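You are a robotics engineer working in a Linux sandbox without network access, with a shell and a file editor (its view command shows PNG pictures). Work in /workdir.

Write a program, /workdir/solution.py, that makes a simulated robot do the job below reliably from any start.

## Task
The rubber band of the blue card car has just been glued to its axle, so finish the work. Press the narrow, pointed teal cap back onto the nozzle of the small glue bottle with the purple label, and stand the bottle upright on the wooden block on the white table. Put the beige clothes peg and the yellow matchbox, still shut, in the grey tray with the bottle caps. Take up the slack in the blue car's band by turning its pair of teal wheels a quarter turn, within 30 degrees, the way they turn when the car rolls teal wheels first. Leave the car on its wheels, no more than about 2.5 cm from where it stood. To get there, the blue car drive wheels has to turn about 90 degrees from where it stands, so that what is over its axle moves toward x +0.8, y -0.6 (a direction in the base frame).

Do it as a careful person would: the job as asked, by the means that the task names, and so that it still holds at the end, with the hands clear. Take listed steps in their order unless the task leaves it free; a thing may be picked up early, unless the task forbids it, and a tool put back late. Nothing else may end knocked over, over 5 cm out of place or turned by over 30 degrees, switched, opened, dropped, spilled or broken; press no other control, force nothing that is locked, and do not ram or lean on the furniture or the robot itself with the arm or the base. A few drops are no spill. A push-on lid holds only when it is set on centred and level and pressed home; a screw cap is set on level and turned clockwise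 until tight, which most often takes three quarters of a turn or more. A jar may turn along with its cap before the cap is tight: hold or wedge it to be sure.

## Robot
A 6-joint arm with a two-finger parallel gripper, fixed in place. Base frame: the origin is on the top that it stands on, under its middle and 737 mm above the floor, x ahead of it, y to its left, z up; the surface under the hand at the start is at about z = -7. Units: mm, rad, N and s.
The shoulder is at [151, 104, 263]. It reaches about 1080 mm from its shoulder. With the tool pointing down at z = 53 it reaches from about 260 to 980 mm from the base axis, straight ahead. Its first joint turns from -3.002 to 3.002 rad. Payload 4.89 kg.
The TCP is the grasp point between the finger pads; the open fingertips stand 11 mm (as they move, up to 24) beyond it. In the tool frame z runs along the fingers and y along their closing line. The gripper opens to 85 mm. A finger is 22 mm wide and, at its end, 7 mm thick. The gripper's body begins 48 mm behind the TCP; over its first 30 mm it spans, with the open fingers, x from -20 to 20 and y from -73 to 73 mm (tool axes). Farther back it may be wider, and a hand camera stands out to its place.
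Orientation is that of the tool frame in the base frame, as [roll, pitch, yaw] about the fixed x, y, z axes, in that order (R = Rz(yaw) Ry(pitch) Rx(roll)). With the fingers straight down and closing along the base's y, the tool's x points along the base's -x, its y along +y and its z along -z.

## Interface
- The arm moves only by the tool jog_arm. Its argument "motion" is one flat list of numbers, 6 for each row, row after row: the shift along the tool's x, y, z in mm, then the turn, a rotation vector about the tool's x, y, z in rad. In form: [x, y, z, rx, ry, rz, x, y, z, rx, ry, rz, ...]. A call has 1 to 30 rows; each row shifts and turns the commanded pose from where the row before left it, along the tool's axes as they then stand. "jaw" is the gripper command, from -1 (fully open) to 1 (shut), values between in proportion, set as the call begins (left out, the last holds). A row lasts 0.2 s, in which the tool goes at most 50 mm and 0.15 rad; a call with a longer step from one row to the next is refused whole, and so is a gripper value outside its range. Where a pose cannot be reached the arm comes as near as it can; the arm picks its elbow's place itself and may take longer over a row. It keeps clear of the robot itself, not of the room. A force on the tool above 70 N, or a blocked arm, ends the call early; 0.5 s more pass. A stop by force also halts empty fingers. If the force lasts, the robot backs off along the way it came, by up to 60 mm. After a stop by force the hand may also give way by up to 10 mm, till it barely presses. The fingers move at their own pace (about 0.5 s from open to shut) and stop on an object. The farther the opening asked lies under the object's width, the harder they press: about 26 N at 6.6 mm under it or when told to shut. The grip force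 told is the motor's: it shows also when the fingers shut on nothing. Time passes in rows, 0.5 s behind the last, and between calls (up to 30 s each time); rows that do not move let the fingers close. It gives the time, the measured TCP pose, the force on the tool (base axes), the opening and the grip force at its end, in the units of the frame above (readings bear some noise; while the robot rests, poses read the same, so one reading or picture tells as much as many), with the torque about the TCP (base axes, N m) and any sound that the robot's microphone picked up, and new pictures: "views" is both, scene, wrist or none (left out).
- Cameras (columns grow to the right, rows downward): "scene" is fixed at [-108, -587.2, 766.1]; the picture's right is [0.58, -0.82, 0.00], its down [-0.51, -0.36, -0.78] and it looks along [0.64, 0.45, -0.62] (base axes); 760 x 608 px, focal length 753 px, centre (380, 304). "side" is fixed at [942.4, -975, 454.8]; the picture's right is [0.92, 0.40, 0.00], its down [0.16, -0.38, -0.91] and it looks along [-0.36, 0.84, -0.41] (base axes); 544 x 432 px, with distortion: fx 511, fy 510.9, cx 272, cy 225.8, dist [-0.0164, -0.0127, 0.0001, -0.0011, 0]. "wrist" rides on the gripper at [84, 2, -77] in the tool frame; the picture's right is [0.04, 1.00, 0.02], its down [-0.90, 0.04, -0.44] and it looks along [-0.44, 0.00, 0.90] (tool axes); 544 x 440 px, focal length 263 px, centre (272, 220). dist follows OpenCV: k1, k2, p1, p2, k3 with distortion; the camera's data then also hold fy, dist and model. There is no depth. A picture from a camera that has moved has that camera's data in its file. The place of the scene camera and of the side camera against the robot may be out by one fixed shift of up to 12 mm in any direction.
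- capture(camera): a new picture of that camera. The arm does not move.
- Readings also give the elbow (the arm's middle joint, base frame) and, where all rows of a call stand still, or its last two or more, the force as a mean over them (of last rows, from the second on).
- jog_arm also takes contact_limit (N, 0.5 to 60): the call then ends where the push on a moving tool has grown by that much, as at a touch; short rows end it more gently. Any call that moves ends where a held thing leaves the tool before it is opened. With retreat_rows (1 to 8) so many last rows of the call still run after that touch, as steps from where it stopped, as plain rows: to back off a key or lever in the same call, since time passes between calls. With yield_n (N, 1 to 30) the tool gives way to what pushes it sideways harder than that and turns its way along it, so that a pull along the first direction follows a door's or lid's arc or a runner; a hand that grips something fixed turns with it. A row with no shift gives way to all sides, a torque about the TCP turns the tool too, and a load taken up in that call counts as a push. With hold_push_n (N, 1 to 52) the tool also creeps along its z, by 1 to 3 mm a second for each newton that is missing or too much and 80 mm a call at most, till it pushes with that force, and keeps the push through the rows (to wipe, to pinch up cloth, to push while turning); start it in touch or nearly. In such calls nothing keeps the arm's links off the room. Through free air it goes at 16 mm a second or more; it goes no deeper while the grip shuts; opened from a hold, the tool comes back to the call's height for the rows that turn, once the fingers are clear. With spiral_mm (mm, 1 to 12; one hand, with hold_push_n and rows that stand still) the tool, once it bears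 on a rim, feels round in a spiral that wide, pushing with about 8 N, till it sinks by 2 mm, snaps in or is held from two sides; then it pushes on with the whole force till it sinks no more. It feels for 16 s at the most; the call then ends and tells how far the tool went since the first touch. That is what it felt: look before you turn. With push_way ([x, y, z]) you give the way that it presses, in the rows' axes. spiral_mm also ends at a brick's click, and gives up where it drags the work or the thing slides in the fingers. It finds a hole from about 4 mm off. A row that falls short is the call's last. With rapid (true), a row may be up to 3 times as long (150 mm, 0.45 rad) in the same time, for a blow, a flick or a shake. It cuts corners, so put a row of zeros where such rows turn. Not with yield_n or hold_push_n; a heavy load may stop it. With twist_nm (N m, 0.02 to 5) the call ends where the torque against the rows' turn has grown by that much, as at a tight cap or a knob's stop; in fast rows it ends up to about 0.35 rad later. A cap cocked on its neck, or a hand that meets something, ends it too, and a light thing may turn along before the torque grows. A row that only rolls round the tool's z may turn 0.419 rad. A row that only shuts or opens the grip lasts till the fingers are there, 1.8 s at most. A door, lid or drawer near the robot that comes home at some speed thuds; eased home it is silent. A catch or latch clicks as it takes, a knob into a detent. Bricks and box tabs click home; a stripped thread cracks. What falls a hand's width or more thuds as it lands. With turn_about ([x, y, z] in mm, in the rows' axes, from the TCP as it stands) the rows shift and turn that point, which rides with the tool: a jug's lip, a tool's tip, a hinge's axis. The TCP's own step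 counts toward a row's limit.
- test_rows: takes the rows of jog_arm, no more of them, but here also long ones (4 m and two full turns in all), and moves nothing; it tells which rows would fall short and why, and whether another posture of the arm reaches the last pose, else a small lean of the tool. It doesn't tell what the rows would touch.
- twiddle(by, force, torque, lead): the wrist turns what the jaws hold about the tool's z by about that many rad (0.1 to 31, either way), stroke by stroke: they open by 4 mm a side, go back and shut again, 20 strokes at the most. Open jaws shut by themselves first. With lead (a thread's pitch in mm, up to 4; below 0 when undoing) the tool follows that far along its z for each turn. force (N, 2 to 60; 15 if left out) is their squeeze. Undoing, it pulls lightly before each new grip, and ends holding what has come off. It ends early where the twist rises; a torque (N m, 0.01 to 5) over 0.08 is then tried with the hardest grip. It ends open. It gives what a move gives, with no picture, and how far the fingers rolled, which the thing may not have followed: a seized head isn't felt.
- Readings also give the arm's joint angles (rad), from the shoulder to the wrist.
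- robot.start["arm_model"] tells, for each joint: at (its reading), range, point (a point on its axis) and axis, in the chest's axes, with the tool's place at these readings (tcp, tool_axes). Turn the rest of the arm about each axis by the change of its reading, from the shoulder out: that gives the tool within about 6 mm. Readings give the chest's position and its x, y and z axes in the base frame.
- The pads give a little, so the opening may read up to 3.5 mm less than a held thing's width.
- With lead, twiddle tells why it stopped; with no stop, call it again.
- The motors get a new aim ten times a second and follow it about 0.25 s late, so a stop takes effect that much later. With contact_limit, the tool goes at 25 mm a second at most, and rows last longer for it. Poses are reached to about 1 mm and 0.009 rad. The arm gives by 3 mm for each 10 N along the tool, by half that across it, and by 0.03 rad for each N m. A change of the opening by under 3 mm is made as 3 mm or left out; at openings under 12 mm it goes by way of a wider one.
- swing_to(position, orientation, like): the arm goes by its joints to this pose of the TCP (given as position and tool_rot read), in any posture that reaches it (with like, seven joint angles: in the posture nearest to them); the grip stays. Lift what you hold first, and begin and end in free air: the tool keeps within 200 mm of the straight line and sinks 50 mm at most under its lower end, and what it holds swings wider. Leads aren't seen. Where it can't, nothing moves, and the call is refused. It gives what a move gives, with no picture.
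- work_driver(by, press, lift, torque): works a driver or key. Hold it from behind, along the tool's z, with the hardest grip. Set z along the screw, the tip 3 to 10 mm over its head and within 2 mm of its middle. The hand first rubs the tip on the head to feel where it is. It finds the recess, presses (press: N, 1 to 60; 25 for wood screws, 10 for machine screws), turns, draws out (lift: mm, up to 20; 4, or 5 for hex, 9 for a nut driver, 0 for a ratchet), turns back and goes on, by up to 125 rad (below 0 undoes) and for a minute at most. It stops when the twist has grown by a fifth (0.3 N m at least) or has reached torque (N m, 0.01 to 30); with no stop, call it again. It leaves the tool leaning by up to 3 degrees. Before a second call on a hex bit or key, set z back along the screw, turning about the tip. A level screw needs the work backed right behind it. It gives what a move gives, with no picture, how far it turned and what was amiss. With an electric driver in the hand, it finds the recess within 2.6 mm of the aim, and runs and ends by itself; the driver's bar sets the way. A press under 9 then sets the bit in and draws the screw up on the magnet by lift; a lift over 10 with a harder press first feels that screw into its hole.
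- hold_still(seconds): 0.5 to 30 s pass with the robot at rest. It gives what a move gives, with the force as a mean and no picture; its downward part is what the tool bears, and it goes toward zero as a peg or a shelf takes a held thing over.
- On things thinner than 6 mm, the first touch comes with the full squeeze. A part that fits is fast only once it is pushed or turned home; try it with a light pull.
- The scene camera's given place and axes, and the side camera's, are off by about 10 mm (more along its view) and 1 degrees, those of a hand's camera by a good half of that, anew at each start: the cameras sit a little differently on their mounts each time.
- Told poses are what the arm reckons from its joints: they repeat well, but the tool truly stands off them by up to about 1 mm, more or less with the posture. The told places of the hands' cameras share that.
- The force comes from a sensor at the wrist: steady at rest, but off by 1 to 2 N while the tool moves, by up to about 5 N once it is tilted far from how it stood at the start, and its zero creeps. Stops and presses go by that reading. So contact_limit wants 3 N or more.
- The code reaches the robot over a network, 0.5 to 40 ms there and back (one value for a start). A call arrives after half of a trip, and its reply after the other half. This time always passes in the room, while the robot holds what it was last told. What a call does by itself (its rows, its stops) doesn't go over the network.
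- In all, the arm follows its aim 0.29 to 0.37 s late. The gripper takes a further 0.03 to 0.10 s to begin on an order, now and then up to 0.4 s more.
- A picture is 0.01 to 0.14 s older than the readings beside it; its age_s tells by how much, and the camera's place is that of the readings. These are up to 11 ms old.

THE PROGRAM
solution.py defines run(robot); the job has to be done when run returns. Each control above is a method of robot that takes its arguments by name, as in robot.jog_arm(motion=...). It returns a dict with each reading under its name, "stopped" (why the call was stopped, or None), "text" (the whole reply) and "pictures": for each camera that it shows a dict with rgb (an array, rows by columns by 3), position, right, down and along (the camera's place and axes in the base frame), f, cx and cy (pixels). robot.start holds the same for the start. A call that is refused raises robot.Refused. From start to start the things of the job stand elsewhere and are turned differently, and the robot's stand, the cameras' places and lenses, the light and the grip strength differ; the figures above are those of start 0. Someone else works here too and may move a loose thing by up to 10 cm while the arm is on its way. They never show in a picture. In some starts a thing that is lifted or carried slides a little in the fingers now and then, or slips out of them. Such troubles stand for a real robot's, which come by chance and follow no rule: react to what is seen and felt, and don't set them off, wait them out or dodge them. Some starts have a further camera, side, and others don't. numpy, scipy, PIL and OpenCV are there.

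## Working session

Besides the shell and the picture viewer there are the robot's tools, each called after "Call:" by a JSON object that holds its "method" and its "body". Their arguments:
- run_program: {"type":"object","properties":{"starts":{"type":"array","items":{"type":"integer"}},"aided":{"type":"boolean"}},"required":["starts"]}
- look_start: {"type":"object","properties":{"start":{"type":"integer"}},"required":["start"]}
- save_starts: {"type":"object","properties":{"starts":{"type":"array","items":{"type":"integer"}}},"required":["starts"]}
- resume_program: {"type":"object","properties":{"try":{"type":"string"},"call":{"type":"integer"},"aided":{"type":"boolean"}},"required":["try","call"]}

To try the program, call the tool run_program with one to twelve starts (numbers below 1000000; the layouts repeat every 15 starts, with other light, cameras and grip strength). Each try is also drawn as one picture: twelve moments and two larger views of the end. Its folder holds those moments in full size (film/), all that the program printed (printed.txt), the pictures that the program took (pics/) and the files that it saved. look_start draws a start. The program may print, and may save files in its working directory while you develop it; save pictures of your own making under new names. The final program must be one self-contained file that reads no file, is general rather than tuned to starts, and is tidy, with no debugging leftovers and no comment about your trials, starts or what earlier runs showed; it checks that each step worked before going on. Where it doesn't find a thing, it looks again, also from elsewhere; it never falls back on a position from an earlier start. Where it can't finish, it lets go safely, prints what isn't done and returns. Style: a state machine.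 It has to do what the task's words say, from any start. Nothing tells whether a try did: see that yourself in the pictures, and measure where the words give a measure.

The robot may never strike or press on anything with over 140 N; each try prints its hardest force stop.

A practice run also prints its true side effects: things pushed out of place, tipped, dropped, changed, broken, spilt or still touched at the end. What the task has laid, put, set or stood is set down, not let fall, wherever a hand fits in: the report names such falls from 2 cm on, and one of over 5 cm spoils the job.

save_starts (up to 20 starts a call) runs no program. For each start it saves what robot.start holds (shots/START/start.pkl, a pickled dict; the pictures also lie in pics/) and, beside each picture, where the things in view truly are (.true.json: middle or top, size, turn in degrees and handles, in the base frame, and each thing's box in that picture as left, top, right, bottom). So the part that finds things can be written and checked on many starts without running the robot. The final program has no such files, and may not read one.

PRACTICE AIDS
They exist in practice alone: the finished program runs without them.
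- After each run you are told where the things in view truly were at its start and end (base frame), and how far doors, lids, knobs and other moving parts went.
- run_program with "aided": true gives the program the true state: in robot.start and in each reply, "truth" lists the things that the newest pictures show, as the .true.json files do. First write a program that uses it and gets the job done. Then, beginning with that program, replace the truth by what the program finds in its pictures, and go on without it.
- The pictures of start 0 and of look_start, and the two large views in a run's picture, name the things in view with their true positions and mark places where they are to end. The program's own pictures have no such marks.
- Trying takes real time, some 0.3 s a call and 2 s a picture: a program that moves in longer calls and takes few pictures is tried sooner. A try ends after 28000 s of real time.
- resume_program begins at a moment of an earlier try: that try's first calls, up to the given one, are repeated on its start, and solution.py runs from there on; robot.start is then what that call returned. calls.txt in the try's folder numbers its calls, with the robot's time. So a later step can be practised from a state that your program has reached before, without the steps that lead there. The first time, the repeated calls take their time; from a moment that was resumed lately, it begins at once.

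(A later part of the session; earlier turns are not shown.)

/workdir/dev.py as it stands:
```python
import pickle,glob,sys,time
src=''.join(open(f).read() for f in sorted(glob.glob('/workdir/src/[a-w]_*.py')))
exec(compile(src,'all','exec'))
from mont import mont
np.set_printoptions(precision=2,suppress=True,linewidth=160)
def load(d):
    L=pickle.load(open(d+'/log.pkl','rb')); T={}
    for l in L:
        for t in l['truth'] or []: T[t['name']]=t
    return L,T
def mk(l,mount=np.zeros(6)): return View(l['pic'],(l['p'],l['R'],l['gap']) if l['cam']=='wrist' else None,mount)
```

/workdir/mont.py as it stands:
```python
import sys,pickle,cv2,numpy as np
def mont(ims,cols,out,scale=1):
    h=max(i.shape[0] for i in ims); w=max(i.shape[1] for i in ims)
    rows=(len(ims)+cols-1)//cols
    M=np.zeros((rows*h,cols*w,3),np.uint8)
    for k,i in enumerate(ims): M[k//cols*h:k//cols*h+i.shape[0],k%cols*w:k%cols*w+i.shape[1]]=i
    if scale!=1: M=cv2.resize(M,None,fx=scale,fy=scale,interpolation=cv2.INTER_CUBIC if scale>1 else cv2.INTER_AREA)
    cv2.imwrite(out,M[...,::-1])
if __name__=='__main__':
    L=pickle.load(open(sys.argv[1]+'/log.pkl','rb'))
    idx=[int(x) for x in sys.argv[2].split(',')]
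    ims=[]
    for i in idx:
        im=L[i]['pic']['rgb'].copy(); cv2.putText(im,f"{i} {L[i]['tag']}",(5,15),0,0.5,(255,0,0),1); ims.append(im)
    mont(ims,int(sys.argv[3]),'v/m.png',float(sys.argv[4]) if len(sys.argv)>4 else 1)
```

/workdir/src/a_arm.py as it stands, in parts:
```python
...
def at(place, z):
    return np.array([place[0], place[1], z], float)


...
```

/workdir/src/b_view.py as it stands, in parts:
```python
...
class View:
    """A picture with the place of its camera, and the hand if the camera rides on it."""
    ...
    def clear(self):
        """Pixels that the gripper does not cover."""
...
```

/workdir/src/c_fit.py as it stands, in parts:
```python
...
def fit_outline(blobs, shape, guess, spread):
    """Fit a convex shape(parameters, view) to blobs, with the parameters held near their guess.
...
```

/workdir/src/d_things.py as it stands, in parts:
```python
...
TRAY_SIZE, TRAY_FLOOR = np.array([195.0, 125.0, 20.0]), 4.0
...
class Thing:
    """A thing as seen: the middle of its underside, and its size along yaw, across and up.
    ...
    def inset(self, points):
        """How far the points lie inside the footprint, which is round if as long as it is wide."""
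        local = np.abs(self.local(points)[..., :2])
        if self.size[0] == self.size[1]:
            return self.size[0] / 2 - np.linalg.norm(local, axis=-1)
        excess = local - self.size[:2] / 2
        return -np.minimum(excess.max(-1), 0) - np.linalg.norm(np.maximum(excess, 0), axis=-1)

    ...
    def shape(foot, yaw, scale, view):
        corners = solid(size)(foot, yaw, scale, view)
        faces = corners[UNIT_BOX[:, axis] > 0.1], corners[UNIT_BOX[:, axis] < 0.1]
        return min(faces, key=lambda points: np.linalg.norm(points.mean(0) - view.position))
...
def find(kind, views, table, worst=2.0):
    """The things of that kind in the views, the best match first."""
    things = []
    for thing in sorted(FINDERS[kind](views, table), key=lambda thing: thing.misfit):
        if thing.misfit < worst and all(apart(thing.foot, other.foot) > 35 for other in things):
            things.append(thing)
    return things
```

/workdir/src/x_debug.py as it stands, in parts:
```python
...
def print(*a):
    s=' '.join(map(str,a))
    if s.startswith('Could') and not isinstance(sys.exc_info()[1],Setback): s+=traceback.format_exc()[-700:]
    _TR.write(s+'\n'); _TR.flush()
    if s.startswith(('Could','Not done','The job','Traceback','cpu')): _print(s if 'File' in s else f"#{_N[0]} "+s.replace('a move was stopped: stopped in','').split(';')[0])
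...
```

```bash
cd /workdir; cat src/a_arm.py; cat src/d_things.py
```

```text
"""Finish the rubber band car: cap the glue bottle, tidy up and wind the drive wheels.

Job, at the end of the file, is the state machine. It builds on Worker (finding, taking and setting down),
Room (what is in the way), the finders (shapes fitted to coloured patches in several views) and Arm.
Units are mm, rad and N, in the robot's base frame.
"""
from collections import Counter
from dataclasses import dataclass, replace
from enum import Enum
from functools import cached_property
from itertools import product

import cv2
import numpy as np
from scipy import ndimage
from scipy.optimize import least_squares
from scipy.spatial.transform import Rotation

UP = np.array([0.0, 0.0, 1.0])
FULL_GAP = 85.0
FINGER_WIDTH = 22.0
FINGER_THICKNESS = 7.0


class Setback(Exception):
    """A step did not work out and has to be tried afresh."""


# ---------------------------------------------------------------- geometry

def wrap(angle, period=2 * np.pi):
    return (angle + period / 2) % period - period / 2


def heading(yaw):
    return np.array([np.cos(yaw), np.sin(yaw), 0.0])


def bearing(vector):
    return float(np.arctan2(vector[1], vector[0]))


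def at(place, z):
    return np.array([place[0], place[1], z], float)


def apart(a, b):
    """Horizontal distance between two places."""
    return float(np.hypot(a[0] - b[0], a[1] - b[1]))


def turned(yaw, pitch=0.0):
    """Rotation that raises the x axis by pitch and then turns it to yaw."""
    cy, sy, cp, sp = np.cos(yaw), np.sin(yaw), np.cos(pitch), np.sin(pitch)
    return np.array([[cy * cp, -sy, -cy * sp], [sy * cp, cy, -sy * sp], [sp, 0.0, cp]])


def tip_length(gap):
    """How far the fingertips stand beyond the TCP at this opening."""
    return float(np.interp(gap, [0, 20, 40, 55, 70, 85], [24.3, 24.0, 22.3, 19.8, 16.2, 11.0]))


@dataclass(frozen=True)
class Pose:
    """A tool pose with a level closing line.

    The hand camera looks towards yaw, and a positive pitch points the fingers that way too.
    """
    point: np.ndarray
    yaw: float
    pitch: float = 0.0

    @property
    def axes(self):
        return turned(self.yaw, self.pitch) * [-1.0, 1.0, -1.0]

    def shifted(self, shift):
        return replace(self, point=self.point + shift)

    def at_height(self, z):
        return replace(self, point=at(self.point, z))

    def apply(self, points):
        """Tool-frame points in the base frame."""
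        return points @ self.axes.T + self.point

    def by_point(self, point):
        """The pose that has this tool-frame point where this one has the TCP."""
        return self.shifted(-self.axes @ point)

    @staticmethod
    def of_tips(place, lowest, gap, yaw, pitch=0.0):
        """The pose with the fingertips over place and their lowest corner at that height."""
        tips = at(place, lowest + FINGER_WIDTH / 2 * abs(np.sin(pitch)))
        return Pose(tips + turned(yaw, pitch)[:, 2] * tip_length(gap), yaw, pitch)


# ---------------------------------------------------------------- the arm

class Arm:
    """Absolute moves, reach and readings on top of the robot's relative jogs."""

    def __init__(self, robot):
        self.robot = robot
        self.reading = robot.start
        self.sounds = []
        model, chest = robot.start["arm_model"], np.array(robot.start["chest position"])
        joints = np.array(model["point"]) + chest
        across = np.array(model["axis"][1])

        def link(a, b):
            return np.linalg.norm(np.cross(joints[b] - joints[a], across))

        self.pivot = joints[0]
        self.stretch = link(1, 3) + link(3, 4)
        self.wrist_link = apart(joints[5], joints[6])
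        self.side_offset = (joints[5] - joints[0]) @ across
        self.hand_length = (np.array(model["tcp"]) + chest - joints[5]) @ model["axis"][6]
        self.roll_range = model["range"][6][1]

    @property
    def point(self):
        return np.array(self.reading["position"], float)

    @property
    def axes(self):
        return Rotation.from_euler("xyz", self.reading["tool_rot"]).as_matrix()

    @property
    def pose(self):
        axes = self.axes
        yaw = bearing(axes[:, 1]) - np.pi / 2
        return Pose(self.point, yaw, float(np.arctan2(axes[:, 2] @ heading(yaw), -axes[2, 2])))

    @property
    def gap(self):
        return self.reading["finger_gap"]

    @property
    def squeeze(self):
        return self.reading["grasp_force"]

    @property
    def force(self):
        return np.array(self.reading.get("mean force", self.reading["ft_force"]), float)

    def outward(self, place):
        """The yaw of the arm's plane when its wrist is over place."""
        radius = max(apart(place, self.pivot), 2 * abs(self.side_offset))
        return bearing(place[:2] - self.pivot[:2]) - np.arcsin(self.side_offset / radius)

    def reaches(self, pose, spare=5.0):
        """Whether the arm gets there with its elbow up, clear of its own stand."""
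        x, y, z = pose.axes.T
        wrist = pose.point - self.hand_length * z
        plane = self.outward(wrist)
        link = np.cross(z, heading(plane + np.pi / 2))
        link /= np.linalg.norm(link)
        span = wrist - self.wrist_link * link - self.pivot
        ahead = span @ heading(plane)
        roll = np.arctan2(y @ link, -x @ link)
        return (ahead > max(165, 110 + 0.55 * span[2]) and np.hypot(ahead, span[2]) < self.stretch - spare
                and abs(roll) < self.roll_range - 0.12 and self.pivot[2] + span[2] > 150 and -1.7 < plane < 2.3)

    def within_reach(self, pose):
        """The nearest pose on the line through the base that the arm reaches with ease."""
        way = heading(bearing(pose.point - self.pivot))
        for turn, shift in product((0.0, 0.15, -0.15, 0.4, -0.4), sorted(range(-500, 400, 10), key=abs)):
            other = Pose(pose.point + way * shift, pose.yaw + turn, pose.pitch)
            if self.reaches(other, spare=8.0):
                return other
        raise Setback("a pose is out of reach")

    def jog(self, rows, **options):
        """Run rows, in as many calls as it takes. Tells whether they were stopped."""
        for first in range(0, len(rows), 30):
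            motion = [float(value) for row in rows[first:first + 30] for value in row]
            self.reading = self.robot.jog_arm(motion=motion, **options)
            self.sounds += [line for line in self.reading["text"].splitlines() if line.startswith("heard")]
            if self.reading["stopped"]:
                return True
        return False

    def between(self, start, goal, step):
        """Poses along a straight line, with the wrist turning the way that its range allows."""
        planes = [self.outward(pose.point - self.hand_length * pose.axes[:, 2]) for pose in (start, goal)]
        turn = wrap(goal.yaw - planes[1]) - wrap(start.yaw - planes[0]) + wrap(planes[1] - planes[0])
        shift, nod = goal.point - start.point, goal.pitch - start.pitch
        count = int(max(np.linalg.norm(shift) / step, np.hypot(turn, nod) / 0.13)) + 1
        return [Pose(start.point + part * shift, start.yaw + part * turn, start.pitch + part * nod)
                for part in np.arange(1, count + 1) / count]

    def rows_through(self, poses, step):
        rows, point, axes = [], self.point, self.axes
        for start, goal in zip([self.pose, *poses], poses):
            for pose in self.between(start, goal, step):
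                spin = Rotation.from_matrix(axes.T @ pose.axes).as_rotvec()
                spin *= min(1.0, 0.149 / max(np.linalg.norm(spin), 1e-9))
                rows.append([*(axes.T @ (pose.point - point)), *spin])
                point, axes = pose.point, axes @ Rotation.from_rotvec(spin).as_matrix()
        return rows

    def move(self, *poses, step=45.0, gap=None, within=2.0):
        """Go through free air by way of the poses and end that near the last one."""
        options = {} if gap is None else {"jaw": self.jaw(gap)}
        for _ in range(4):
            if self.jog(self.rows_through(poses, step) + [[0.0] * 6], **options):
                raise Setback("a move was stopped: " + str(self.reading["stopped"]))
            poses = poses[-1:]
            miss = np.linalg.norm(poses[0].point - self.point)
            if miss <= within:
                return
        if miss > within + 3.0:
            raise Setback("the arm did not get where it was sent")

    def feel_to(self, pose, limit=4.0, step=5.0):
        """Go towards pose until something is touched. Tells whether it was."""
        return self.jog(self.rows_through([pose], step), contact_limit=limit)

    def nudge(self, shift, turn=np.zeros(3), step=2.0):
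        """Change the commanded pose, keeping what push there is, and take a steady force reading."""
        count = int(np.linalg.norm(shift) / step) + 1
        if self.jog([np.r_[shift @ self.axes, turn @ self.axes] / count] * count + [[0.0] * 6] * 3):
            raise Setback("a push was stopped: " + str(self.reading["stopped"]))

    def bear_down(self, force):
        """From a bare touch, settle to about that upward force reading."""
        for _ in range(3):
            self.nudge(np.clip(0.25 * (self.force[2] - force), -1.5, 1.5) * UP)

    @staticmethod
    def jaw(gap):
        return float(np.clip(1 - 2 * gap / FULL_GAP, -1, 1))

    def set_gap(self, gap):
        self.jog([[0.0] * 6] * 2, jaw=self.jaw(gap))


# ---------------------------------------------------------------- the things

# Usual sizes; each fit finds the actual one.
CAP_PROFILE = ((0.0, 7.2), (9.7, 7.0), (28.2, 5.6))
CAP_SIZE = np.array([16.0, 16.0, 29.0])
BOTTLE_SIZE = np.array([22.0, 22.0, 68.0])
CAP_SEAT = 43.0
LABEL_HEIGHTS, LABEL_RADIUS = (4.8, 29.2), 10.9
BLOCK_SIZE = np.array([89.0, 69.0, 22.0])
PEG_SIZE, PEG_TAPER = np.array([67.5, 15.2, 10.0]), 0.27
MATCHBOX_SIZE = np.array([53.0, 37.0, 15.0])
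CHASSIS_SIZE = np.array([87.0, 42.0, 19.5])
WHEEL_RADIUS = 14.55
TRAY_SIZE, TRAY_FLOOR = np.array([195.0, 125.0, 20.0]), 4.0
BOTTLE_CAP_SIZE = np.array([30.0, 30.0, 11.5])
UNIT_BOX = box_corners((-0.5, -0.5, 0.0), (0.5, 0.5, 1.0))


@dataclass(frozen=True)
class Thing:
    """A thing as seen: the middle of its underside, and its size along yaw, across and up.

    A thing that does not rest on its usual face has fallen; yaw then points from base to top.
    """
    foot: np.ndarray
    yaw: float
    size: np.ndarray
    scale: float
    misfit: float
    fallen: bool = False
    taper: float = 0.0

    @property
    def top(self):
        return self.foot[2] + self.size[2]

    def local(self, points):
        return (points - self.foot) @ turned(self.yaw)

    def inset(self, points):
        """How far the points lie inside the footprint, which is round if as long as it is wide."""
        local = np.abs(self.local(points)[..., :2])
        if self.size[0] == self.size[1]:
            return self.size[0] / 2 - np.linalg.norm(local, axis=-1)
        excess = local - self.size[:2] / 2
        return -np.minimum(excess.max(-1), 0) - np.linalg.norm(np.maximum(excess, 0), axis=-1)

    def covers(self, points, margin=0.0):
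        """Which of the points lie over the footprint or within margin of it."""
        reach = self.size[:2].max() + abs(margin)
        near = (np.abs(points[..., 0] - self.foot[0]) < reach) & (np.abs(points[..., 1] - self.foot[1]) < reach)
        near[near] = self.inset(points[near]) > -margin
        return near

    def shows(self, colour, views):
        """Whether most of its top has that colour in all the views."""
        grid = level_grid(self.foot, 60, 1.0, self.top - 2)
        core = self.covers(grid, -2.0)
        return core.any() and all(view.sample(colour.mask(view), grid)[core].mean() > 0.6 for view in views)

    def corners(self, margin=0.0):
        return UNIT_BOX * (self.size + [2 * margin, 2 * margin, 0]) @ turned(self.yaw).T + self.foot

    def hull(self):
        """Points over its underside and round its top edge."""
        ring = COMPASS if self.size[0] == self.size[1] else COMPASS / np.abs(COMPASS).max(1, keepdims=True)
        points = [[x / 2, y / 2 * (1 - self.taper * x), z] for x, y in ring for z in (0.0, 1.0)]
        points += [[x / 5, y / 5, 0.0] for x, y in ring[::4]]
        return np.array(points) * self.size @ turned(self.yaw).T + self.foot


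def fit_thing(blobs, table, shape, size, yaw=0.0, fallen=False):
    """Fit shape(foot, yaw, scale, view): on the table, unless several views show that it rests higher."""
    def fit(guess, rise):
        return fit_outline(blobs, lambda p, view: shape(p[:3], p[3], p[4], view), guess, [25.0, 25.0, rise, 2.0, 0.06])

    best, misfit = fit([*at(blobs[0].centre, table), yaw, 1.0], 0.3)
    if len(blobs) > 1:
        raised, other_misfit = fit([*best[:4], 1.0], 30.0)
        if raised[2] > table + 8 and other_misfit < misfit:
            best, misfit = raised, other_misfit
    return Thing(best[:3], best[3], size * best[4], best[4], misfit, fallen)


def find_cap(views, table):
    def standing(foot, yaw, scale, view):
        return lathe(CAP_PROFILE, foot, UP, scale)

    def lying(foot, yaw, scale, view):
        base = foot + scale * (CAP_SIZE[0] / 2 * UP - CAP_SIZE[2] / 2 * heading(yaw))
        return lathe(CAP_PROFILE, base, turned(yaw, -0.05)[:, 0], scale)

    for blobs in sightings(views, CAP_TEAL, table + 12, (11, 75)):
        yield fit_thing(blobs, table, standing, CAP_SIZE)
        for yaw in (blobs[0].yaw, blobs[0].yaw + np.pi):
            cap = fit_thing(blobs, table, lying, CAP_SIZE[::-1], yaw, fallen=True)
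            yield replace(cap, misfit=1.4 * cap.misfit)


def label_points(base, axis, scale, view):
    """The edges of that part of the bottle's label which faces the camera."""
    sideways = np.cross(axis, view.position - base)
    distance = np.linalg.norm(sideways) + 1e-6
    angles = np.linspace(-1, 1, 15)[:, None] * (np.arccos(min(LABEL_RADIUS * scale / distance, 0.9)) - 0.39)
    arc = (np.cos(angles) * np.cross(sideways, axis) + np.sin(angles) * sideways) * LABEL_RADIUS / distance
    return np.concatenate([base + scale * (height * axis + arc) for height in LABEL_HEIGHTS])


def find_bottle(views, table):
    def standing(foot, yaw, scale, view):
        return label_points(foot, UP, scale, view)

    def lying(middle, yaw, scale, view):
        base = middle + scale * (LABEL_RADIUS * UP - np.mean(LABEL_HEIGHTS) * heading(yaw))
        return label_points(base, heading(yaw), scale, view)

    def neck_shows(label, yaw):
        along, across = np.meshgrid(np.arange(18.0, 50.0), np.arange(-12.0, 13.0))
        strip = np.stack([along, across, np.full_like(along, LABEL_RADIUS)], -1) @ turned(yaw).T + label.foot
        return sum(np.abs(np.diff(view.sample(view.balanced, strip), axis=0)).mean() for view in views)

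    def tidy(view, mask):
        return morph(morph(mask, cv2.MORPH_OPEN, 1), cv2.MORPH_CLOSE, 3)

    for blobs in sightings(views, PURPLE, table + 14, (12, 80), tidy):
        yield fit_thing(blobs, table, standing, BOTTLE_SIZE)
        for yaw in blobs[0].yaw + np.arange(4) * np.pi / 4:
            label = fit_thing(blobs, table, lying, BOTTLE_SIZE[::-1], yaw, fallen=True)
            yaw = max((label.yaw, label.yaw + np.pi), key=lambda way: neck_shows(label, way))
            onward = label.scale * (BOTTLE_SIZE[2] / 2 - np.mean(LABEL_HEIGHTS))
            yield replace(label, foot=label.foot + onward * heading(yaw), yaw=yaw, misfit=label.misfit + 0.2)


def solid(size, taper=0.0):
    """The shape of a box that narrows along its length."""
    corners = UNIT_BOX * size
    corners[:, 1] *= 1 - taper * np.sign(corners[:, 0])
    return lambda foot, yaw, scale, view: scale * corners @ turned(yaw).T + foot


def face(size, axis):
    """The shape of whichever of a box's two faces across that axis is nearer to the camera."""
    def shape(foot, yaw, scale, view):
        corners = solid(size)(foot, yaw, scale, view)
        faces = corners[UNIT_BOX[:, axis] > 0.1], corners[UNIT_BOX[:, axis] < 0.1]
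        return min(faces, key=lambda points: np.linalg.norm(points.mean(0) - view.position))
    return shape


def pixels_for(view, table, length):
    """About how many pixels a length on the table takes up."""
    return length * view.focal / (1.15 * (view.position[2] - table))


def find_block(views, table):
    def tidy(view, mask):
        mask = morph(mask, cv2.MORPH_CLOSE, 1)
        bottle = morph(PURPLE.mask(view) | CAP_TEAL.mask(view), cv2.MORPH_OPEN, 1)
        whole = ndimage.binary_fill_holes(mask | morph(bottle, cv2.MORPH_DILATE, pixels_for(view, table, 9)))
        core = morph(whole, cv2.MORPH_OPEN, pixels_for(view, table, 13))
        return morph(mask & morph(core, cv2.MORPH_DILATE, pixels_for(view, table, 5)), cv2.MORPH_CLOSE,
                     pixels_for(view, table, 18))

    for blobs in sightings(views, WOOD, table + 15, (65, 150), tidy):
        for yaw in (blobs[0].yaw, blobs[0].yaw + np.pi / 2):
            yield fit_thing(blobs, table, solid(BLOCK_SIZE), BLOCK_SIZE, yaw)


def find_peg(views, table):
    def without_neighbours(view, mask):
        bulky = morph(mask, cv2.MORPH_OPEN, pixels_for(view, table, 18))
        others = morph(bulky | (view.vividness > 0.56), cv2.MORPH_DILATE, 2)
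        return morph(mask & ~others, cv2.MORPH_CLOSE, 1)

    def without_sticks(view, mask):
        mask = without_neighbours(view, mask)
        return mask & morph(morph(mask, cv2.MORPH_OPEN, pixels_for(view, table, 2.5)), cv2.MORPH_DILATE, 2)

    on_edge = PEG_SIZE[[0, 2, 1]]
    for tidy in (without_neighbours, without_sticks):
        for blobs in sightings(views, WOOD, table + 6, (48, 100), tidy):
            for yaw in (blobs[0].yaw, blobs[0].yaw + np.pi):
                yield replace(fit_thing(blobs, table, solid(PEG_SIZE, PEG_TAPER), PEG_SIZE, yaw), taper=PEG_TAPER)
            yield fit_thing(blobs, table, solid(on_edge), on_edge, blobs[0].yaw)


def find_matchbox(views, table):
    def whole(view, mask):
        return morph(mask, cv2.MORPH_CLOSE, 2)

    def without_neighbours(view, mask):
        mask = morph(mask & (view.hsv[1] > 0.48), cv2.MORPH_CLOSE, 1)
        return split(morph(mask, cv2.MORPH_OPEN, 1), pixels_for(view, table, 11))

    for tidy in (whole, without_neighbours):
        for blobs in sightings(views, YELLOW, table + 15, (35, 110), tidy):
            for yaw in (blobs[0].yaw, blobs[0].yaw + np.pi / 2):
                yield fit_thing(blobs, table, face(MATCHBOX_SIZE, 2), MATCHBOX_SIZE, yaw)
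                for size in (MATCHBOX_SIZE[[0, 2, 1]], MATCHBOX_SIZE[[1, 2, 0]]):
                    on_edge = fit_thing(blobs, table, face(size, 1), size, yaw, fallen=True)
                    yield replace(on_edge, misfit=on_edge.misfit + 0.3)


def find_car(views, table):
    """The blue chassis; its yaw points to the teal wheels."""
    def tidy(view, mask):
        return morph(morph(mask, cv2.MORPH_OPEN, 1), cv2.MORPH_CLOSE, pixels_for(view, table, 14))

    wheels = [blobs[0].centre for blobs in sightings(views[:1], WHEEL_TEAL, table + WHEEL_RADIUS, (14, 60))]
    for blobs in sightings(views, BLUE, table + CHASSIS_SIZE[2], (60, 120), tidy):
        car = fit_thing(blobs, table, face(CHASSIS_SIZE, 2), CHASSIS_SIZE, blobs[0].yaw)
        ahead = [car.local(wheel)[0] for wheel in wheels if 30 < apart(wheel, car.foot) < 72]
        if ahead and abs(np.mean(ahead)) > 25:
            yield replace(car, yaw=car.yaw + (np.pi if np.mean(ahead) < 0 else 0.0))


def find_tray(views, table):
    """A dark, cool grey rectangle around a cluster of coloured bottle caps."""
    last, rim = views[-1], table + TRAY_SIZE[2]
    discs = blobs_of(last, morph(last.vividness > 0.3, cv2.MORPH_CLOSE, 1), table + 10, (20, 190))
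    caps = np.array([blob.centre for blob in discs if 16 < blob.width < 125
                     for _ in range(1 + int(blob.length / 55))]).reshape(-1, 3)
    standpoint = np.mean([view.position for view in views], 0)
    run = np.linspace(-0.8, 0.8, 14)
    normals = np.repeat([[1.0, 0, 0], [-1, 0, 0], [0, 1, 0], [0, -1, 0]], len(run), 0)
    border = (normals + np.tile(run, 4)[:, None] * normals[:, [1, 0, 2]]) * TRAY_SIZE / 2
    paleness = {view: view.shade + 8 * np.clip(view.balanced[..., 0] / view.balanced[..., 1] - 1, -0.1, 0.0)
                for view in views}

    def contrast(view, trials, depth):
        """The far side counts little: there the tray merges with its shadow on the wall."""
        axes = Rotation.from_euler("z", trials[:, 2:3]).as_matrix().transpose(0, 2, 1)
        middles = np.c_[trials[:, :2], np.full(len(trials), rim)][:, None]
        outer, inner = [(border * trials[:, 3, None, None] + side * normals) @ axes + middles
                        for side in (depth, -depth)]
        seen = view.sample(view.clear, outer) * view.sample(view.clear, inner)
        step = np.tanh((view.sample(paleness[view], outer) - view.sample(paleness[view], inner)) / 1.2)
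        weights = 1 - 0.85 * np.maximum(normals @ axes @ heading(bearing(middles[0, 0] - standpoint)), 0)
        return np.average(np.where(seen > 0.99, step, 0.2), 1, weights)

    seeds = []
    for cap in caps:
        cluster = caps[np.linalg.norm(caps - cap, axis=1) < 110]
        if len(cluster) >= 3 and all(apart(cluster.mean(0), seed) > 30 for seed in seeds):
            seeds.append(cluster.mean(0))
    for seed in seeds:
        best = np.array([seed[0], seed[1], 0.0, 1.0])
        for reach, counts, depth in (((50, 50, 1.5, 0.04), (11, 11, 24, 2), 11.0),
                                     ((12, 12, 0.12, 0.1), (7, 7, 7, 7), 6.0),
                                     ((5, 5, 0.05, 0.05), (7, 7, 7, 7), 3.0),
                                     ((2, 2, 0.02, 0.02), (5, 5, 5, 5), 2.0)):
            steps = np.meshgrid(*[np.linspace(-far, far, count) for far, count in zip(reach, counts)])
            trials = best + np.stack(steps, -1).reshape(-1, 4)
            best = trials[sum(contrast(view, trials, depth) for view in views).argmax()]
        clarity = np.mean([contrast(view, best[None], 6.0) for view in views])
        tray = Thing(at(best, table), best[2], TRAY_SIZE * best[3], best[3], 0.6 / max(clarity, 0.01))
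        floor = last.outline(tray.corners(-8.0)) & last.clear
        grey = floor & (last.vividness < 0.2)
        if np.sum(tray.inset(caps) > 8) >= 3 and grey.sum() > 0.35 * floor.sum():
            yield replace(tray, misfit=tray.misfit + 6 * max(0.0, np.median(last.hsv[2][grey]) - 0.62))


def find_bottle_caps(views, tray):
    """The coloured or white rings on the tray's floor."""
    size = BOTTLE_CAP_SIZE * tray.scale
    grid = level_grid(tray.foot, 130, 1.0, tray.foot[2] + TRAY_FLOOR)
    inside = tray.inset(grid) > size[0] / 2 - 3
    marked = seen = 0.0
    for view in views:
        shade = view.sample(view.shade, grid + size[2] * UP)
        bright = (cv2.morphologyEx(shade, cv2.MORPH_TOPHAT, np.ones((9, 9), np.uint8)) - 0.12) / 0.25
        vivid = (view.sample(view.vividness, grid + 0.8 * size[2] * UP) - 0.22) / 0.2
        clear = view.sample(view.clear, grid + size[2] * UP)
        marked, seen = marked + np.clip(np.maximum(bright, vivid), 0, 1) * clear, seen + clear
    radius = np.hypot(*np.mgrid[-22:23, -22:23]) - size[0] / 2
    ring, around = (radius > -3.5) & (radius < -0.5), (radius > 1.5) & (radius < 4.5)
    marked = marked * (tray.inset(grid) > 1) / np.maximum(seen, 1.0)
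    match = cv2.filter2D(marked, -1, ring / ring.sum() - around / around.sum()) * inside
    peaks = (match == ndimage.maximum_filter(match, 35)) & (match > 0.44)
    return [Thing(foot, 0.0, size, tray.scale, 0.0) for foot in grid[peaks]]


def find_wall(views, place):
    """The wall near a place on the table, by its dark seam with the table: its normal and its distance."""
    cell = 2.0
    grid = level_grid(place, 900, cell, place[2])
    seam = weight = 0.0
    for view in views:
        groove = cv2.morphologyEx(view.shade, cv2.MORPH_BLACKHAT, np.ones((9, 9), np.uint8))
        usable = morph(view.clear & ~morph(~view.bare, cv2.MORPH_OPEN, 6), cv2.MORPH_ERODE, 4)
        trust = view.sample(usable, grid) * (400 / np.linalg.norm(grid - view.position, axis=-1)) ** 4
        seam, weight = seam + view.sample(np.minimum(groove, 0.12) - 0.03, grid) * trust, weight + trust
    seam = (seam / (weight + 0.02)).astype(np.float32)
    beyond, along = np.arange(-90.0, 520.0, 1.5), np.arange(-750, 750, 8)
    lines = []
    for yaw in bearing(place) + np.arange(-1.3, 1.3, 0.007):
        points = place + beyond[:, None, None] * heading(yaw) + along[:, None] * heading(yaw + np.pi / 2)
        cells = ((points - grid[0, 0])[..., :2] / cell).astype(np.float32)
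        strength = ndimage.gaussian_filter1d(cv2.remap(seam, cells, None, cv2.INTER_LINEAR).mean(1), 1.5)
        lines.append((strength.max(), yaw, beyond[strength.argmax()]))
    _, yaw, distance = max(lines)
    return heading(yaw), place @ heading(yaw) + distance


FINDERS = {"cap": find_cap, "bottle": find_bottle, "block": find_block, "peg": find_peg,
           "matchbox": find_matchbox, "car": find_car, "tray": find_tray}


def find(kind, views, table, worst=2.0):
    """The things of that kind in the views, the best match first."""
    things = []
    for thing in sorted(FINDERS[kind](views, table), key=lambda thing: thing.misfit):
        if thing.misfit < worst and all(apart(thing.foot, other.foot) > 35 for other in things):
            things.append(thing)
    return things
```

```bash
cd /workdir; for r in runs/02[4-9]_* runs/030_* runs/032_*; do [ -f $r/trace.txt ] && echo "$(basename $r) L$(( ${r##*start} % 15 )) $(grep -A1 'spot_in_tray(L(peg' $r/trace.txt | sed -e 's/.*spot_in_tray.*, \([-0-9.]*\))$/clr \1/' -e 's/.*touch_down.*-> \([-0-9.inf]*\) at.*/touch \1/' | cut -c1-30 | tr '\n' ' ') | pushes $(grep -c ' push(' $r/trace.txt) | mb $(grep 'spot_in_tray(L(matchbox' $r/trace.txt | sed -e 's/.*, \([-0-9.]*\))$/\1/' | tr '\n' ' ')"; done; cat trays.py
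```

```text
024_start301 L1 clr 3.10 touch -0.39  | pushes 4 | mb -1.70 6.50 6.50 4.70 4.50 
024_start302 L2 clr 3.10 touch 0.27  | pushes 4 | mb -1.70 5.50 4.50 4.50 
024_start304 L4 clr 3.70 touch 0.12  | pushes 4 | mb -1.50 7.49 8.29 7.49 7.89 
024_start307 L7 clr 3.89 touch 0.29  | pushes 4 | mb -1.50 6.50 6.50 6.50 7.30 
024_start309 L9 clr 3.70 touch -0.16  | pushes 4 | mb -1.50 5.29 5.29 5.29 
024_start310 L10 clr 2.50 touch -0.33  | pushes 4 | mb -1.70 7.30 7.30 7.49 
024_start311 L11 clr 2.50 MOVE P([221.9 637.   50.6] y74 -- clr 3.50 touch 0.04  | pushes 4 | mb -1.70 8.70 8.70 8.89 8.89 
024_start312 L12 clr 2.70 MOVE P([178.4 520.8  47.9] y68 -- clr 3.10 touch -0.08  | pushes 4 | mb -1.50 6.50 6.50 5.90 6.50 
025_start76 L1  | pushes 0 | mb 
025_start79 L4  | pushes 0 | mb 
025_start86 L11  | pushes 0 | mb 
028_start315 L0 clr 3.10 touch -0.16  | pushes 4 | mb -1.50 6.69 3.10 2.30 
028_start318 L3 clr 4.50 touch 0.44  | pushes 4 | mb -1.70 7.50 7.50 7.90 
028_start320 L5 clr 1.50 touch -0.23  | pushes 4 | mb -1.50 6.09 5.50 5.29 
028_start321 L6 clr 4.50 touch 0.08  | pushes 4 | mb -2.30 8.09 5.89 5.89 
028_start323 L8 clr 4.50 touch 0.31  | pushes 4 | mb -1.70 8.89 9.09 9.09 
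028_start328 L13 clr 5.29 touch 0.25  | pushes 4 | mb -1.70 8.50 4.50 5.29 
028_start329 L14 clr 6.09 touch 0.08  | pushes 4 | mb -1.50 8.09 7.30 7.49 
028_start330 L0 clr 2.70 touch -0.17  | pushes 4 | mb -1.50 7.09 6.69 6.69 
029_start77 L2  | pushes 0 | mb 
029_start81 L6  | pushes 0 | mb 
029_start83 L8  | pushes 0 | mb 
029_start89 L14  | pushes 0 | mb 
032_start2705 L5 clr -0.50 touch 10.43  | pushes 4 | mb -1.50 7.30 7.30 7.30 
from dev import *
# trays.py run:idx ...   (idx = second of the pair, default last tray pair)
ims=[]
for a in sys.argv[1:]:
    d,_,i=a.partition(':'); d=d if d.startswith('runs') else 'runs/'+d
    L,T=load(d); m=np.load(d+'/mount.npy'); R=pickle.load(open(d+'/room.pkl','rb'))
    idx=[k for k,l in enumerate(L) if l['tag']=='tray']
    if not idx: continue
    i=int(i) if i else idx[-1]
    V=[mk(L[k],m) for k in (i-1,i)]
    F=find('tray',V,R['table']); tr=(F or find('tray',[mk(L[k],m) for k in idx[:2]],R['table']))[0]
    g=np.stack([*np.meshgrid(np.arange(-125,125,.6),-np.arange(-90,90,.6)),np.full((300,417),14.)],-1)@turned(tr.yaw).T+tr.foot
    im=np.clip(V[1].sample(V[1].balanced,g)*210,0,255).astype(np.uint8); cv2.putText(im,a[-14:]+('' if F else ' NOT FOUND'),(5,15),0,0.5,(255,0,0),1)
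    for c in find_bottle_caps(V,tr):
        p=tr.local(c.foot); cv2.circle(im,(int((p[0]+125)/.6),int((90-p[1])/.6)),3,(255,0,255),-1)
    ims.append(im)
mont(ims,3,'v/t.png',1)
```

```bash
cd /workdir; cat dev.py; cat src/b_view.py | sed -n 1,90p; cat runs/031_start2705/pics/199_wrist.json
```

```text
import pickle,glob,sys,time
src=''.join(open(f).read() for f in sorted(glob.glob('/workdir/src/[a-w]_*.py')))
exec(compile(src,'all','exec'))
from mont import mont
np.set_printoptions(precision=2,suppress=True,linewidth=160)
def load(d):
    L=pickle.load(open(d+'/log.pkl','rb')); T={}
    for l in L:
        for t in l['truth'] or []: T[t['name']]=t
    return L,T
def mk(l,mount=np.zeros(6)): return View(l['pic'],(l['p'],l['R'],l['gap']) if l['cam']=='wrist' else None,mount)


# ---------------------------------------------------------------- pictures

def box_corners(low, high):
    return np.array([[x, y, z] for x in (low[0], high[0]) for y in (low[1], high[1])
                     for z in (low[2], high[2])], float)


def gripper_parts(gap):
    """Corners of the gripper's convex parts in the tool frame."""
    tip, inner = tip_length(gap), gap / 2
    finger = [box_corners((-11, inner, tip - 40), (11, inner + 8, tip)),
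              box_corners((-8, inner, tip - 50), (8, inner + 14, tip - 14)),
              np.vstack([box_corners((-19, inner, tip - 52), (19, inner + 16, tip - 38)),
                         box_corners((-19, 6, -80), (19, 73, -62)),
                         box_corners((-14, 50, tip - 75), (14, 64 + gap / 9, tip - 80 + gap / 2.6))])]
    return finger + [part * [1, -1, 1] for part in finger] + [box_corners((-30, -38, -80), (30, 38, -48))]


class View:
    """A picture with the place of its camera, and the hand if the camera rides on it."""

    def __init__(self, picture, tool=None, mount=np.zeros(6)):
        self.picture, self.tool = picture, tool
        self.rgb = np.asarray(picture["rgb"], np.uint8)
        self.focal = float(picture["f"])
        self.centre = np.array([picture["cx"], picture["cy"]], float) - 0.5
        self.position = np.array(picture["position"], float)
        self.axes = np.array([picture["right"], picture["down"], picture["along"]], float)
        if tool is not None:
            tool_axes = tool[1]
            self.position = self.position + tool_axes @ mount[:3]
            self.axes = self.axes @ Rotation.from_rotvec(tool_axes @ mount[3:]).as_matrix().T
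        if "dist" in picture:
            lens = np.array([[self.focal, 0, self.centre[0]], [0, picture["fy"], self.centre[1]], [0, 0, 1]])
            ideal = lens.copy()
            ideal[1, 1] = self.focal
            self.rgb = cv2.undistort(self.rgb, lens, np.array(picture["dist"], float), None, ideal)

    def project(self, points):
        local = (points - self.position) @ self.axes.T
        return local[..., :2] / np.maximum(local[..., 2:], 1.0) * self.focal + self.centre

    def rays(self, pixels):
        flat = (np.asarray(pixels, float) - self.centre) / self.focal
        rays = np.concatenate([flat, np.ones_like(flat[..., :1])], -1) @ self.axes
        return rays / np.linalg.norm(rays, axis=-1, keepdims=True)

    def cast(self, pixels, z):
        """Where the pixels' rays meet the level plane at z."""
        rays = self.rays(pixels)
        return self.position + rays * (z - self.position[2]) / np.minimum(rays[..., 2:], -0.02)

    def grain(self, point):
        """Millimetres per pixel at a point."""
        return max((point - self.position) @ self.axes[2], 1.0) / self.focal

    def outline(self, points):
        """Mask of the convex hull of the points."""
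        mask = np.zeros(self.rgb.shape[:2], np.uint8)
        pixels = np.clip(self.project(points), -5000, 5000).round().astype(np.int32)
        return cv2.fillConvexPoly(mask, cv2.convexHull(pixels), 1) > 0

    def sample(self, image, points):
        """The image's values at a grid of points, zero outside the picture."""
        pixels = np.clip(self.project(points), -9, 9999).astype(np.float32)
        return cv2.remap(image.astype(np.float32), pixels, None, cv2.INTER_LINEAR)

    @cached_property
    def clear(self):
        """Pixels that the gripper does not cover."""
        covered = np.zeros(self.rgb.shape[:2], bool)
        if self.tool is not None:
            point, axes, gap = self.tool
            for part in gripper_parts(gap):
                covered |= self.outline(part @ axes.T + point)
        covered[[0, -1]] = covered[:, [0, -1]] = True
        return ~ndimage.binary_dilation(covered, iterations=2)

    @cached_property
    def balanced(self):
        """The picture scaled so that the white table is (1, 1, 1)."""
        image = cv2.GaussianBlur(self.rgb.astype(np.float32), (0, 0), 0.6) + 1
        pixels = image[self.clear][::7]
        level = pixels.mean(1)
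        pixels = pixels[(level >= np.percentile(level, 35)) & (level <= np.percentile(level, 85))]
        tint = np.median(pixels / pixels.mean(1, keepdims=True), 0)
        return image / (tint * np.median(pixels)).astype(np.float32)

{"position": [194.0, 426.3, 263.3], "right": [-0.9977, 0.0195, 0.0651], "down": [0.0452, 0.9057, 0.4215], "along": [-0.0507, 0.4235, -0.9045], "f": 230.5, "cx": 272.0, "cy": 220.0, "age_s": 0.102}
```

```bash
cd /workdir; cat > t_raise.py <<'E'
from dev import *
import dev, json
from PIL import Image
rec=[]
def ft(blobs, table, shape, size, yaw=0.0, fallen=False):
    def fit(guess, rise):
        return fit_outline(blobs, lambda p, view: shape(p[:3], p[3], p[4], view), guess, [25.0, 25.0, rise, 2.0, 0.06])
    best, misfit = fit([*at(blobs[0].centre, table), yaw, 1.0], 0.3)
    raised, om = fit([*best[:4], 1.0], 30.0)
    rec.append((om,misfit,raised[2]-table,best[:3]))
    return Thing(best[:3], best[3], size * best[4], best[4], misfit, fallen)
old=dev.fit_thing
def rep(V,table,name):
    dev.fit_thing=old
    F=find('tray',V,table)
    if not F: print(name,'no tray'); return
    dev.fit_thing=ft; s=name
    for kind in ('peg','matchbox'):
        rec.clear(); find(kind,V,table+TRAY_FLOOR)
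        r=[x for x in rec if F[0].inset(x[3])>0]
        if r: b=min(r,key=lambda x:x[0]); s+=f"  {kind}: raised {b[2]:+.1f} m {b[0]:.2f}/{b[1]:.2f}"
        else: s+=f"  {kind}: -"
    print(s, 'scale %.2f'%F[0].scale)
for d in sorted(glob.glob('runs/02[48]_*')+glob.glob('runs/032_*')):
    L,T=load(d); m=np.load(d+'/mount.npy'); R=pickle.load(open(d+'/room.pkl','rb'))
    i=[k for k,l in enumerate(L) if l['tag']=='tray'][-1]
    rep([mk(L[k],m) for k in (i-1,i)],R['table'],d[5:])
ref=L[i]
def jv(n):
    j=json.load(open(f'runs/031_start2705/pics/{n}_wrist.json')); j['rgb']=np.array(Image.open(f'runs/031_start2705/pics/{n}_wrist.png').convert('RGB'))
    A=lambda p:np.array([p['right'],p['down'],p['along']]).T
    Rt=A(j)@A(ref['pic']).T@ref['R']; p=np.array(j['position'])-Rt@ref['R'].T@(np.array(ref['pic']['position'])-ref['p'])
    return View(j,(p,Rt,85.),m)
for a,b in ((199,201),(203,206),(232,234)): rep([jv(a),jv(b)],R['table'],'031')
E
python3 t_raise.py; python3 trays.py 028_start315 024_start301 024_start302 028_start318 024_start304 028_start320 028_start321 024_start307 028_start323 024_start309 024_start310 024_start311 024_start312 028_start328 028_start329
```

```text
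024_start301  peg: raised +3.0 m 1.24/1.26  matchbox: raised -4.6 m 1.05/1.17 scale 0.92
024_start302  peg: raised -2.9 m 1.07/1.08  matchbox: raised -3.8 m 0.59/0.64 scale 0.93
024_start304  peg: raised +2.4 m 1.20/1.25  matchbox: raised -3.1 m 1.02/1.05 scale 1.07
024_start307  peg: raised +1.2 m 0.90/0.92  matchbox: raised -1.6 m 0.72/0.73 scale 1.05
024_start309  peg: raised +1.1 m 0.73/0.75  matchbox: raised -2.5 m 0.58/0.65 scale 0.94
024_start310  peg: raised +2.4 m 0.79/0.86  matchbox: raised -0.9 m 0.61/0.62 scale 0.96
024_start311  peg: raised +1.0 m 1.00/1.02  matchbox: raised +0.0 m 0.77/0.77 scale 1.06
024_start312  peg: raised +3.1 m 0.72/0.78  matchbox: raised -2.5 m 0.79/0.84 scale 0.96
028_start315  peg: raised +2.8 m 0.84/0.87  matchbox: raised -1.4 m 0.58/0.59 scale 0.96
028_start318  peg: raised +3.8 m 0.75/0.91  matchbox: raised -1.6 m 0.94/0.94 scale 1.07
028_start320  peg: raised +1.1 m 1.10/1.11  matchbox: raised -2.6 m 0.52/0.59 scale 0.91
028_start321  peg: raised +12.8 m 3.64/3.99  matchbox: raised -0.3 m 0.80/0.79 scale 1.03
028_start323  peg: raised +1.0 m 0.85/0.87  matchbox: raised -3.2 m 0.81/0.88 scale 1.02
028_start328  peg: raised +8.9 m 1.20/1.56  matchbox: raised -0.8 m 1.15/1.14 scale 1.07
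028_start329  peg: raised +3.4 m 1.33/1.40  matchbox: raised -0.9 m 1.00/1.00 scale 1.06
028_start330  peg: raised +0.8 m 0.65/0.66  matchbox: raised -3.6 m 0.69/0.77 scale 0.96
032_start2705  peg: raised +5.2 m 1.31/1.38  matchbox: raised -1.4 m 0.69/0.70 scale 0.91
031  peg: raised +6.3 m 1.74/1.83  matchbox: raised +18.8 m 4.29/4.47 scale 0.91
031  peg: raised +14.6 m 1.96/2.35  matchbox: raised -17.4 m 6.50/6.66 scale 0.91
031  peg: raised +6.5 m 2.55/2.63  matchbox: raised -2.0 m 0.72/0.75 scale 0.91
```

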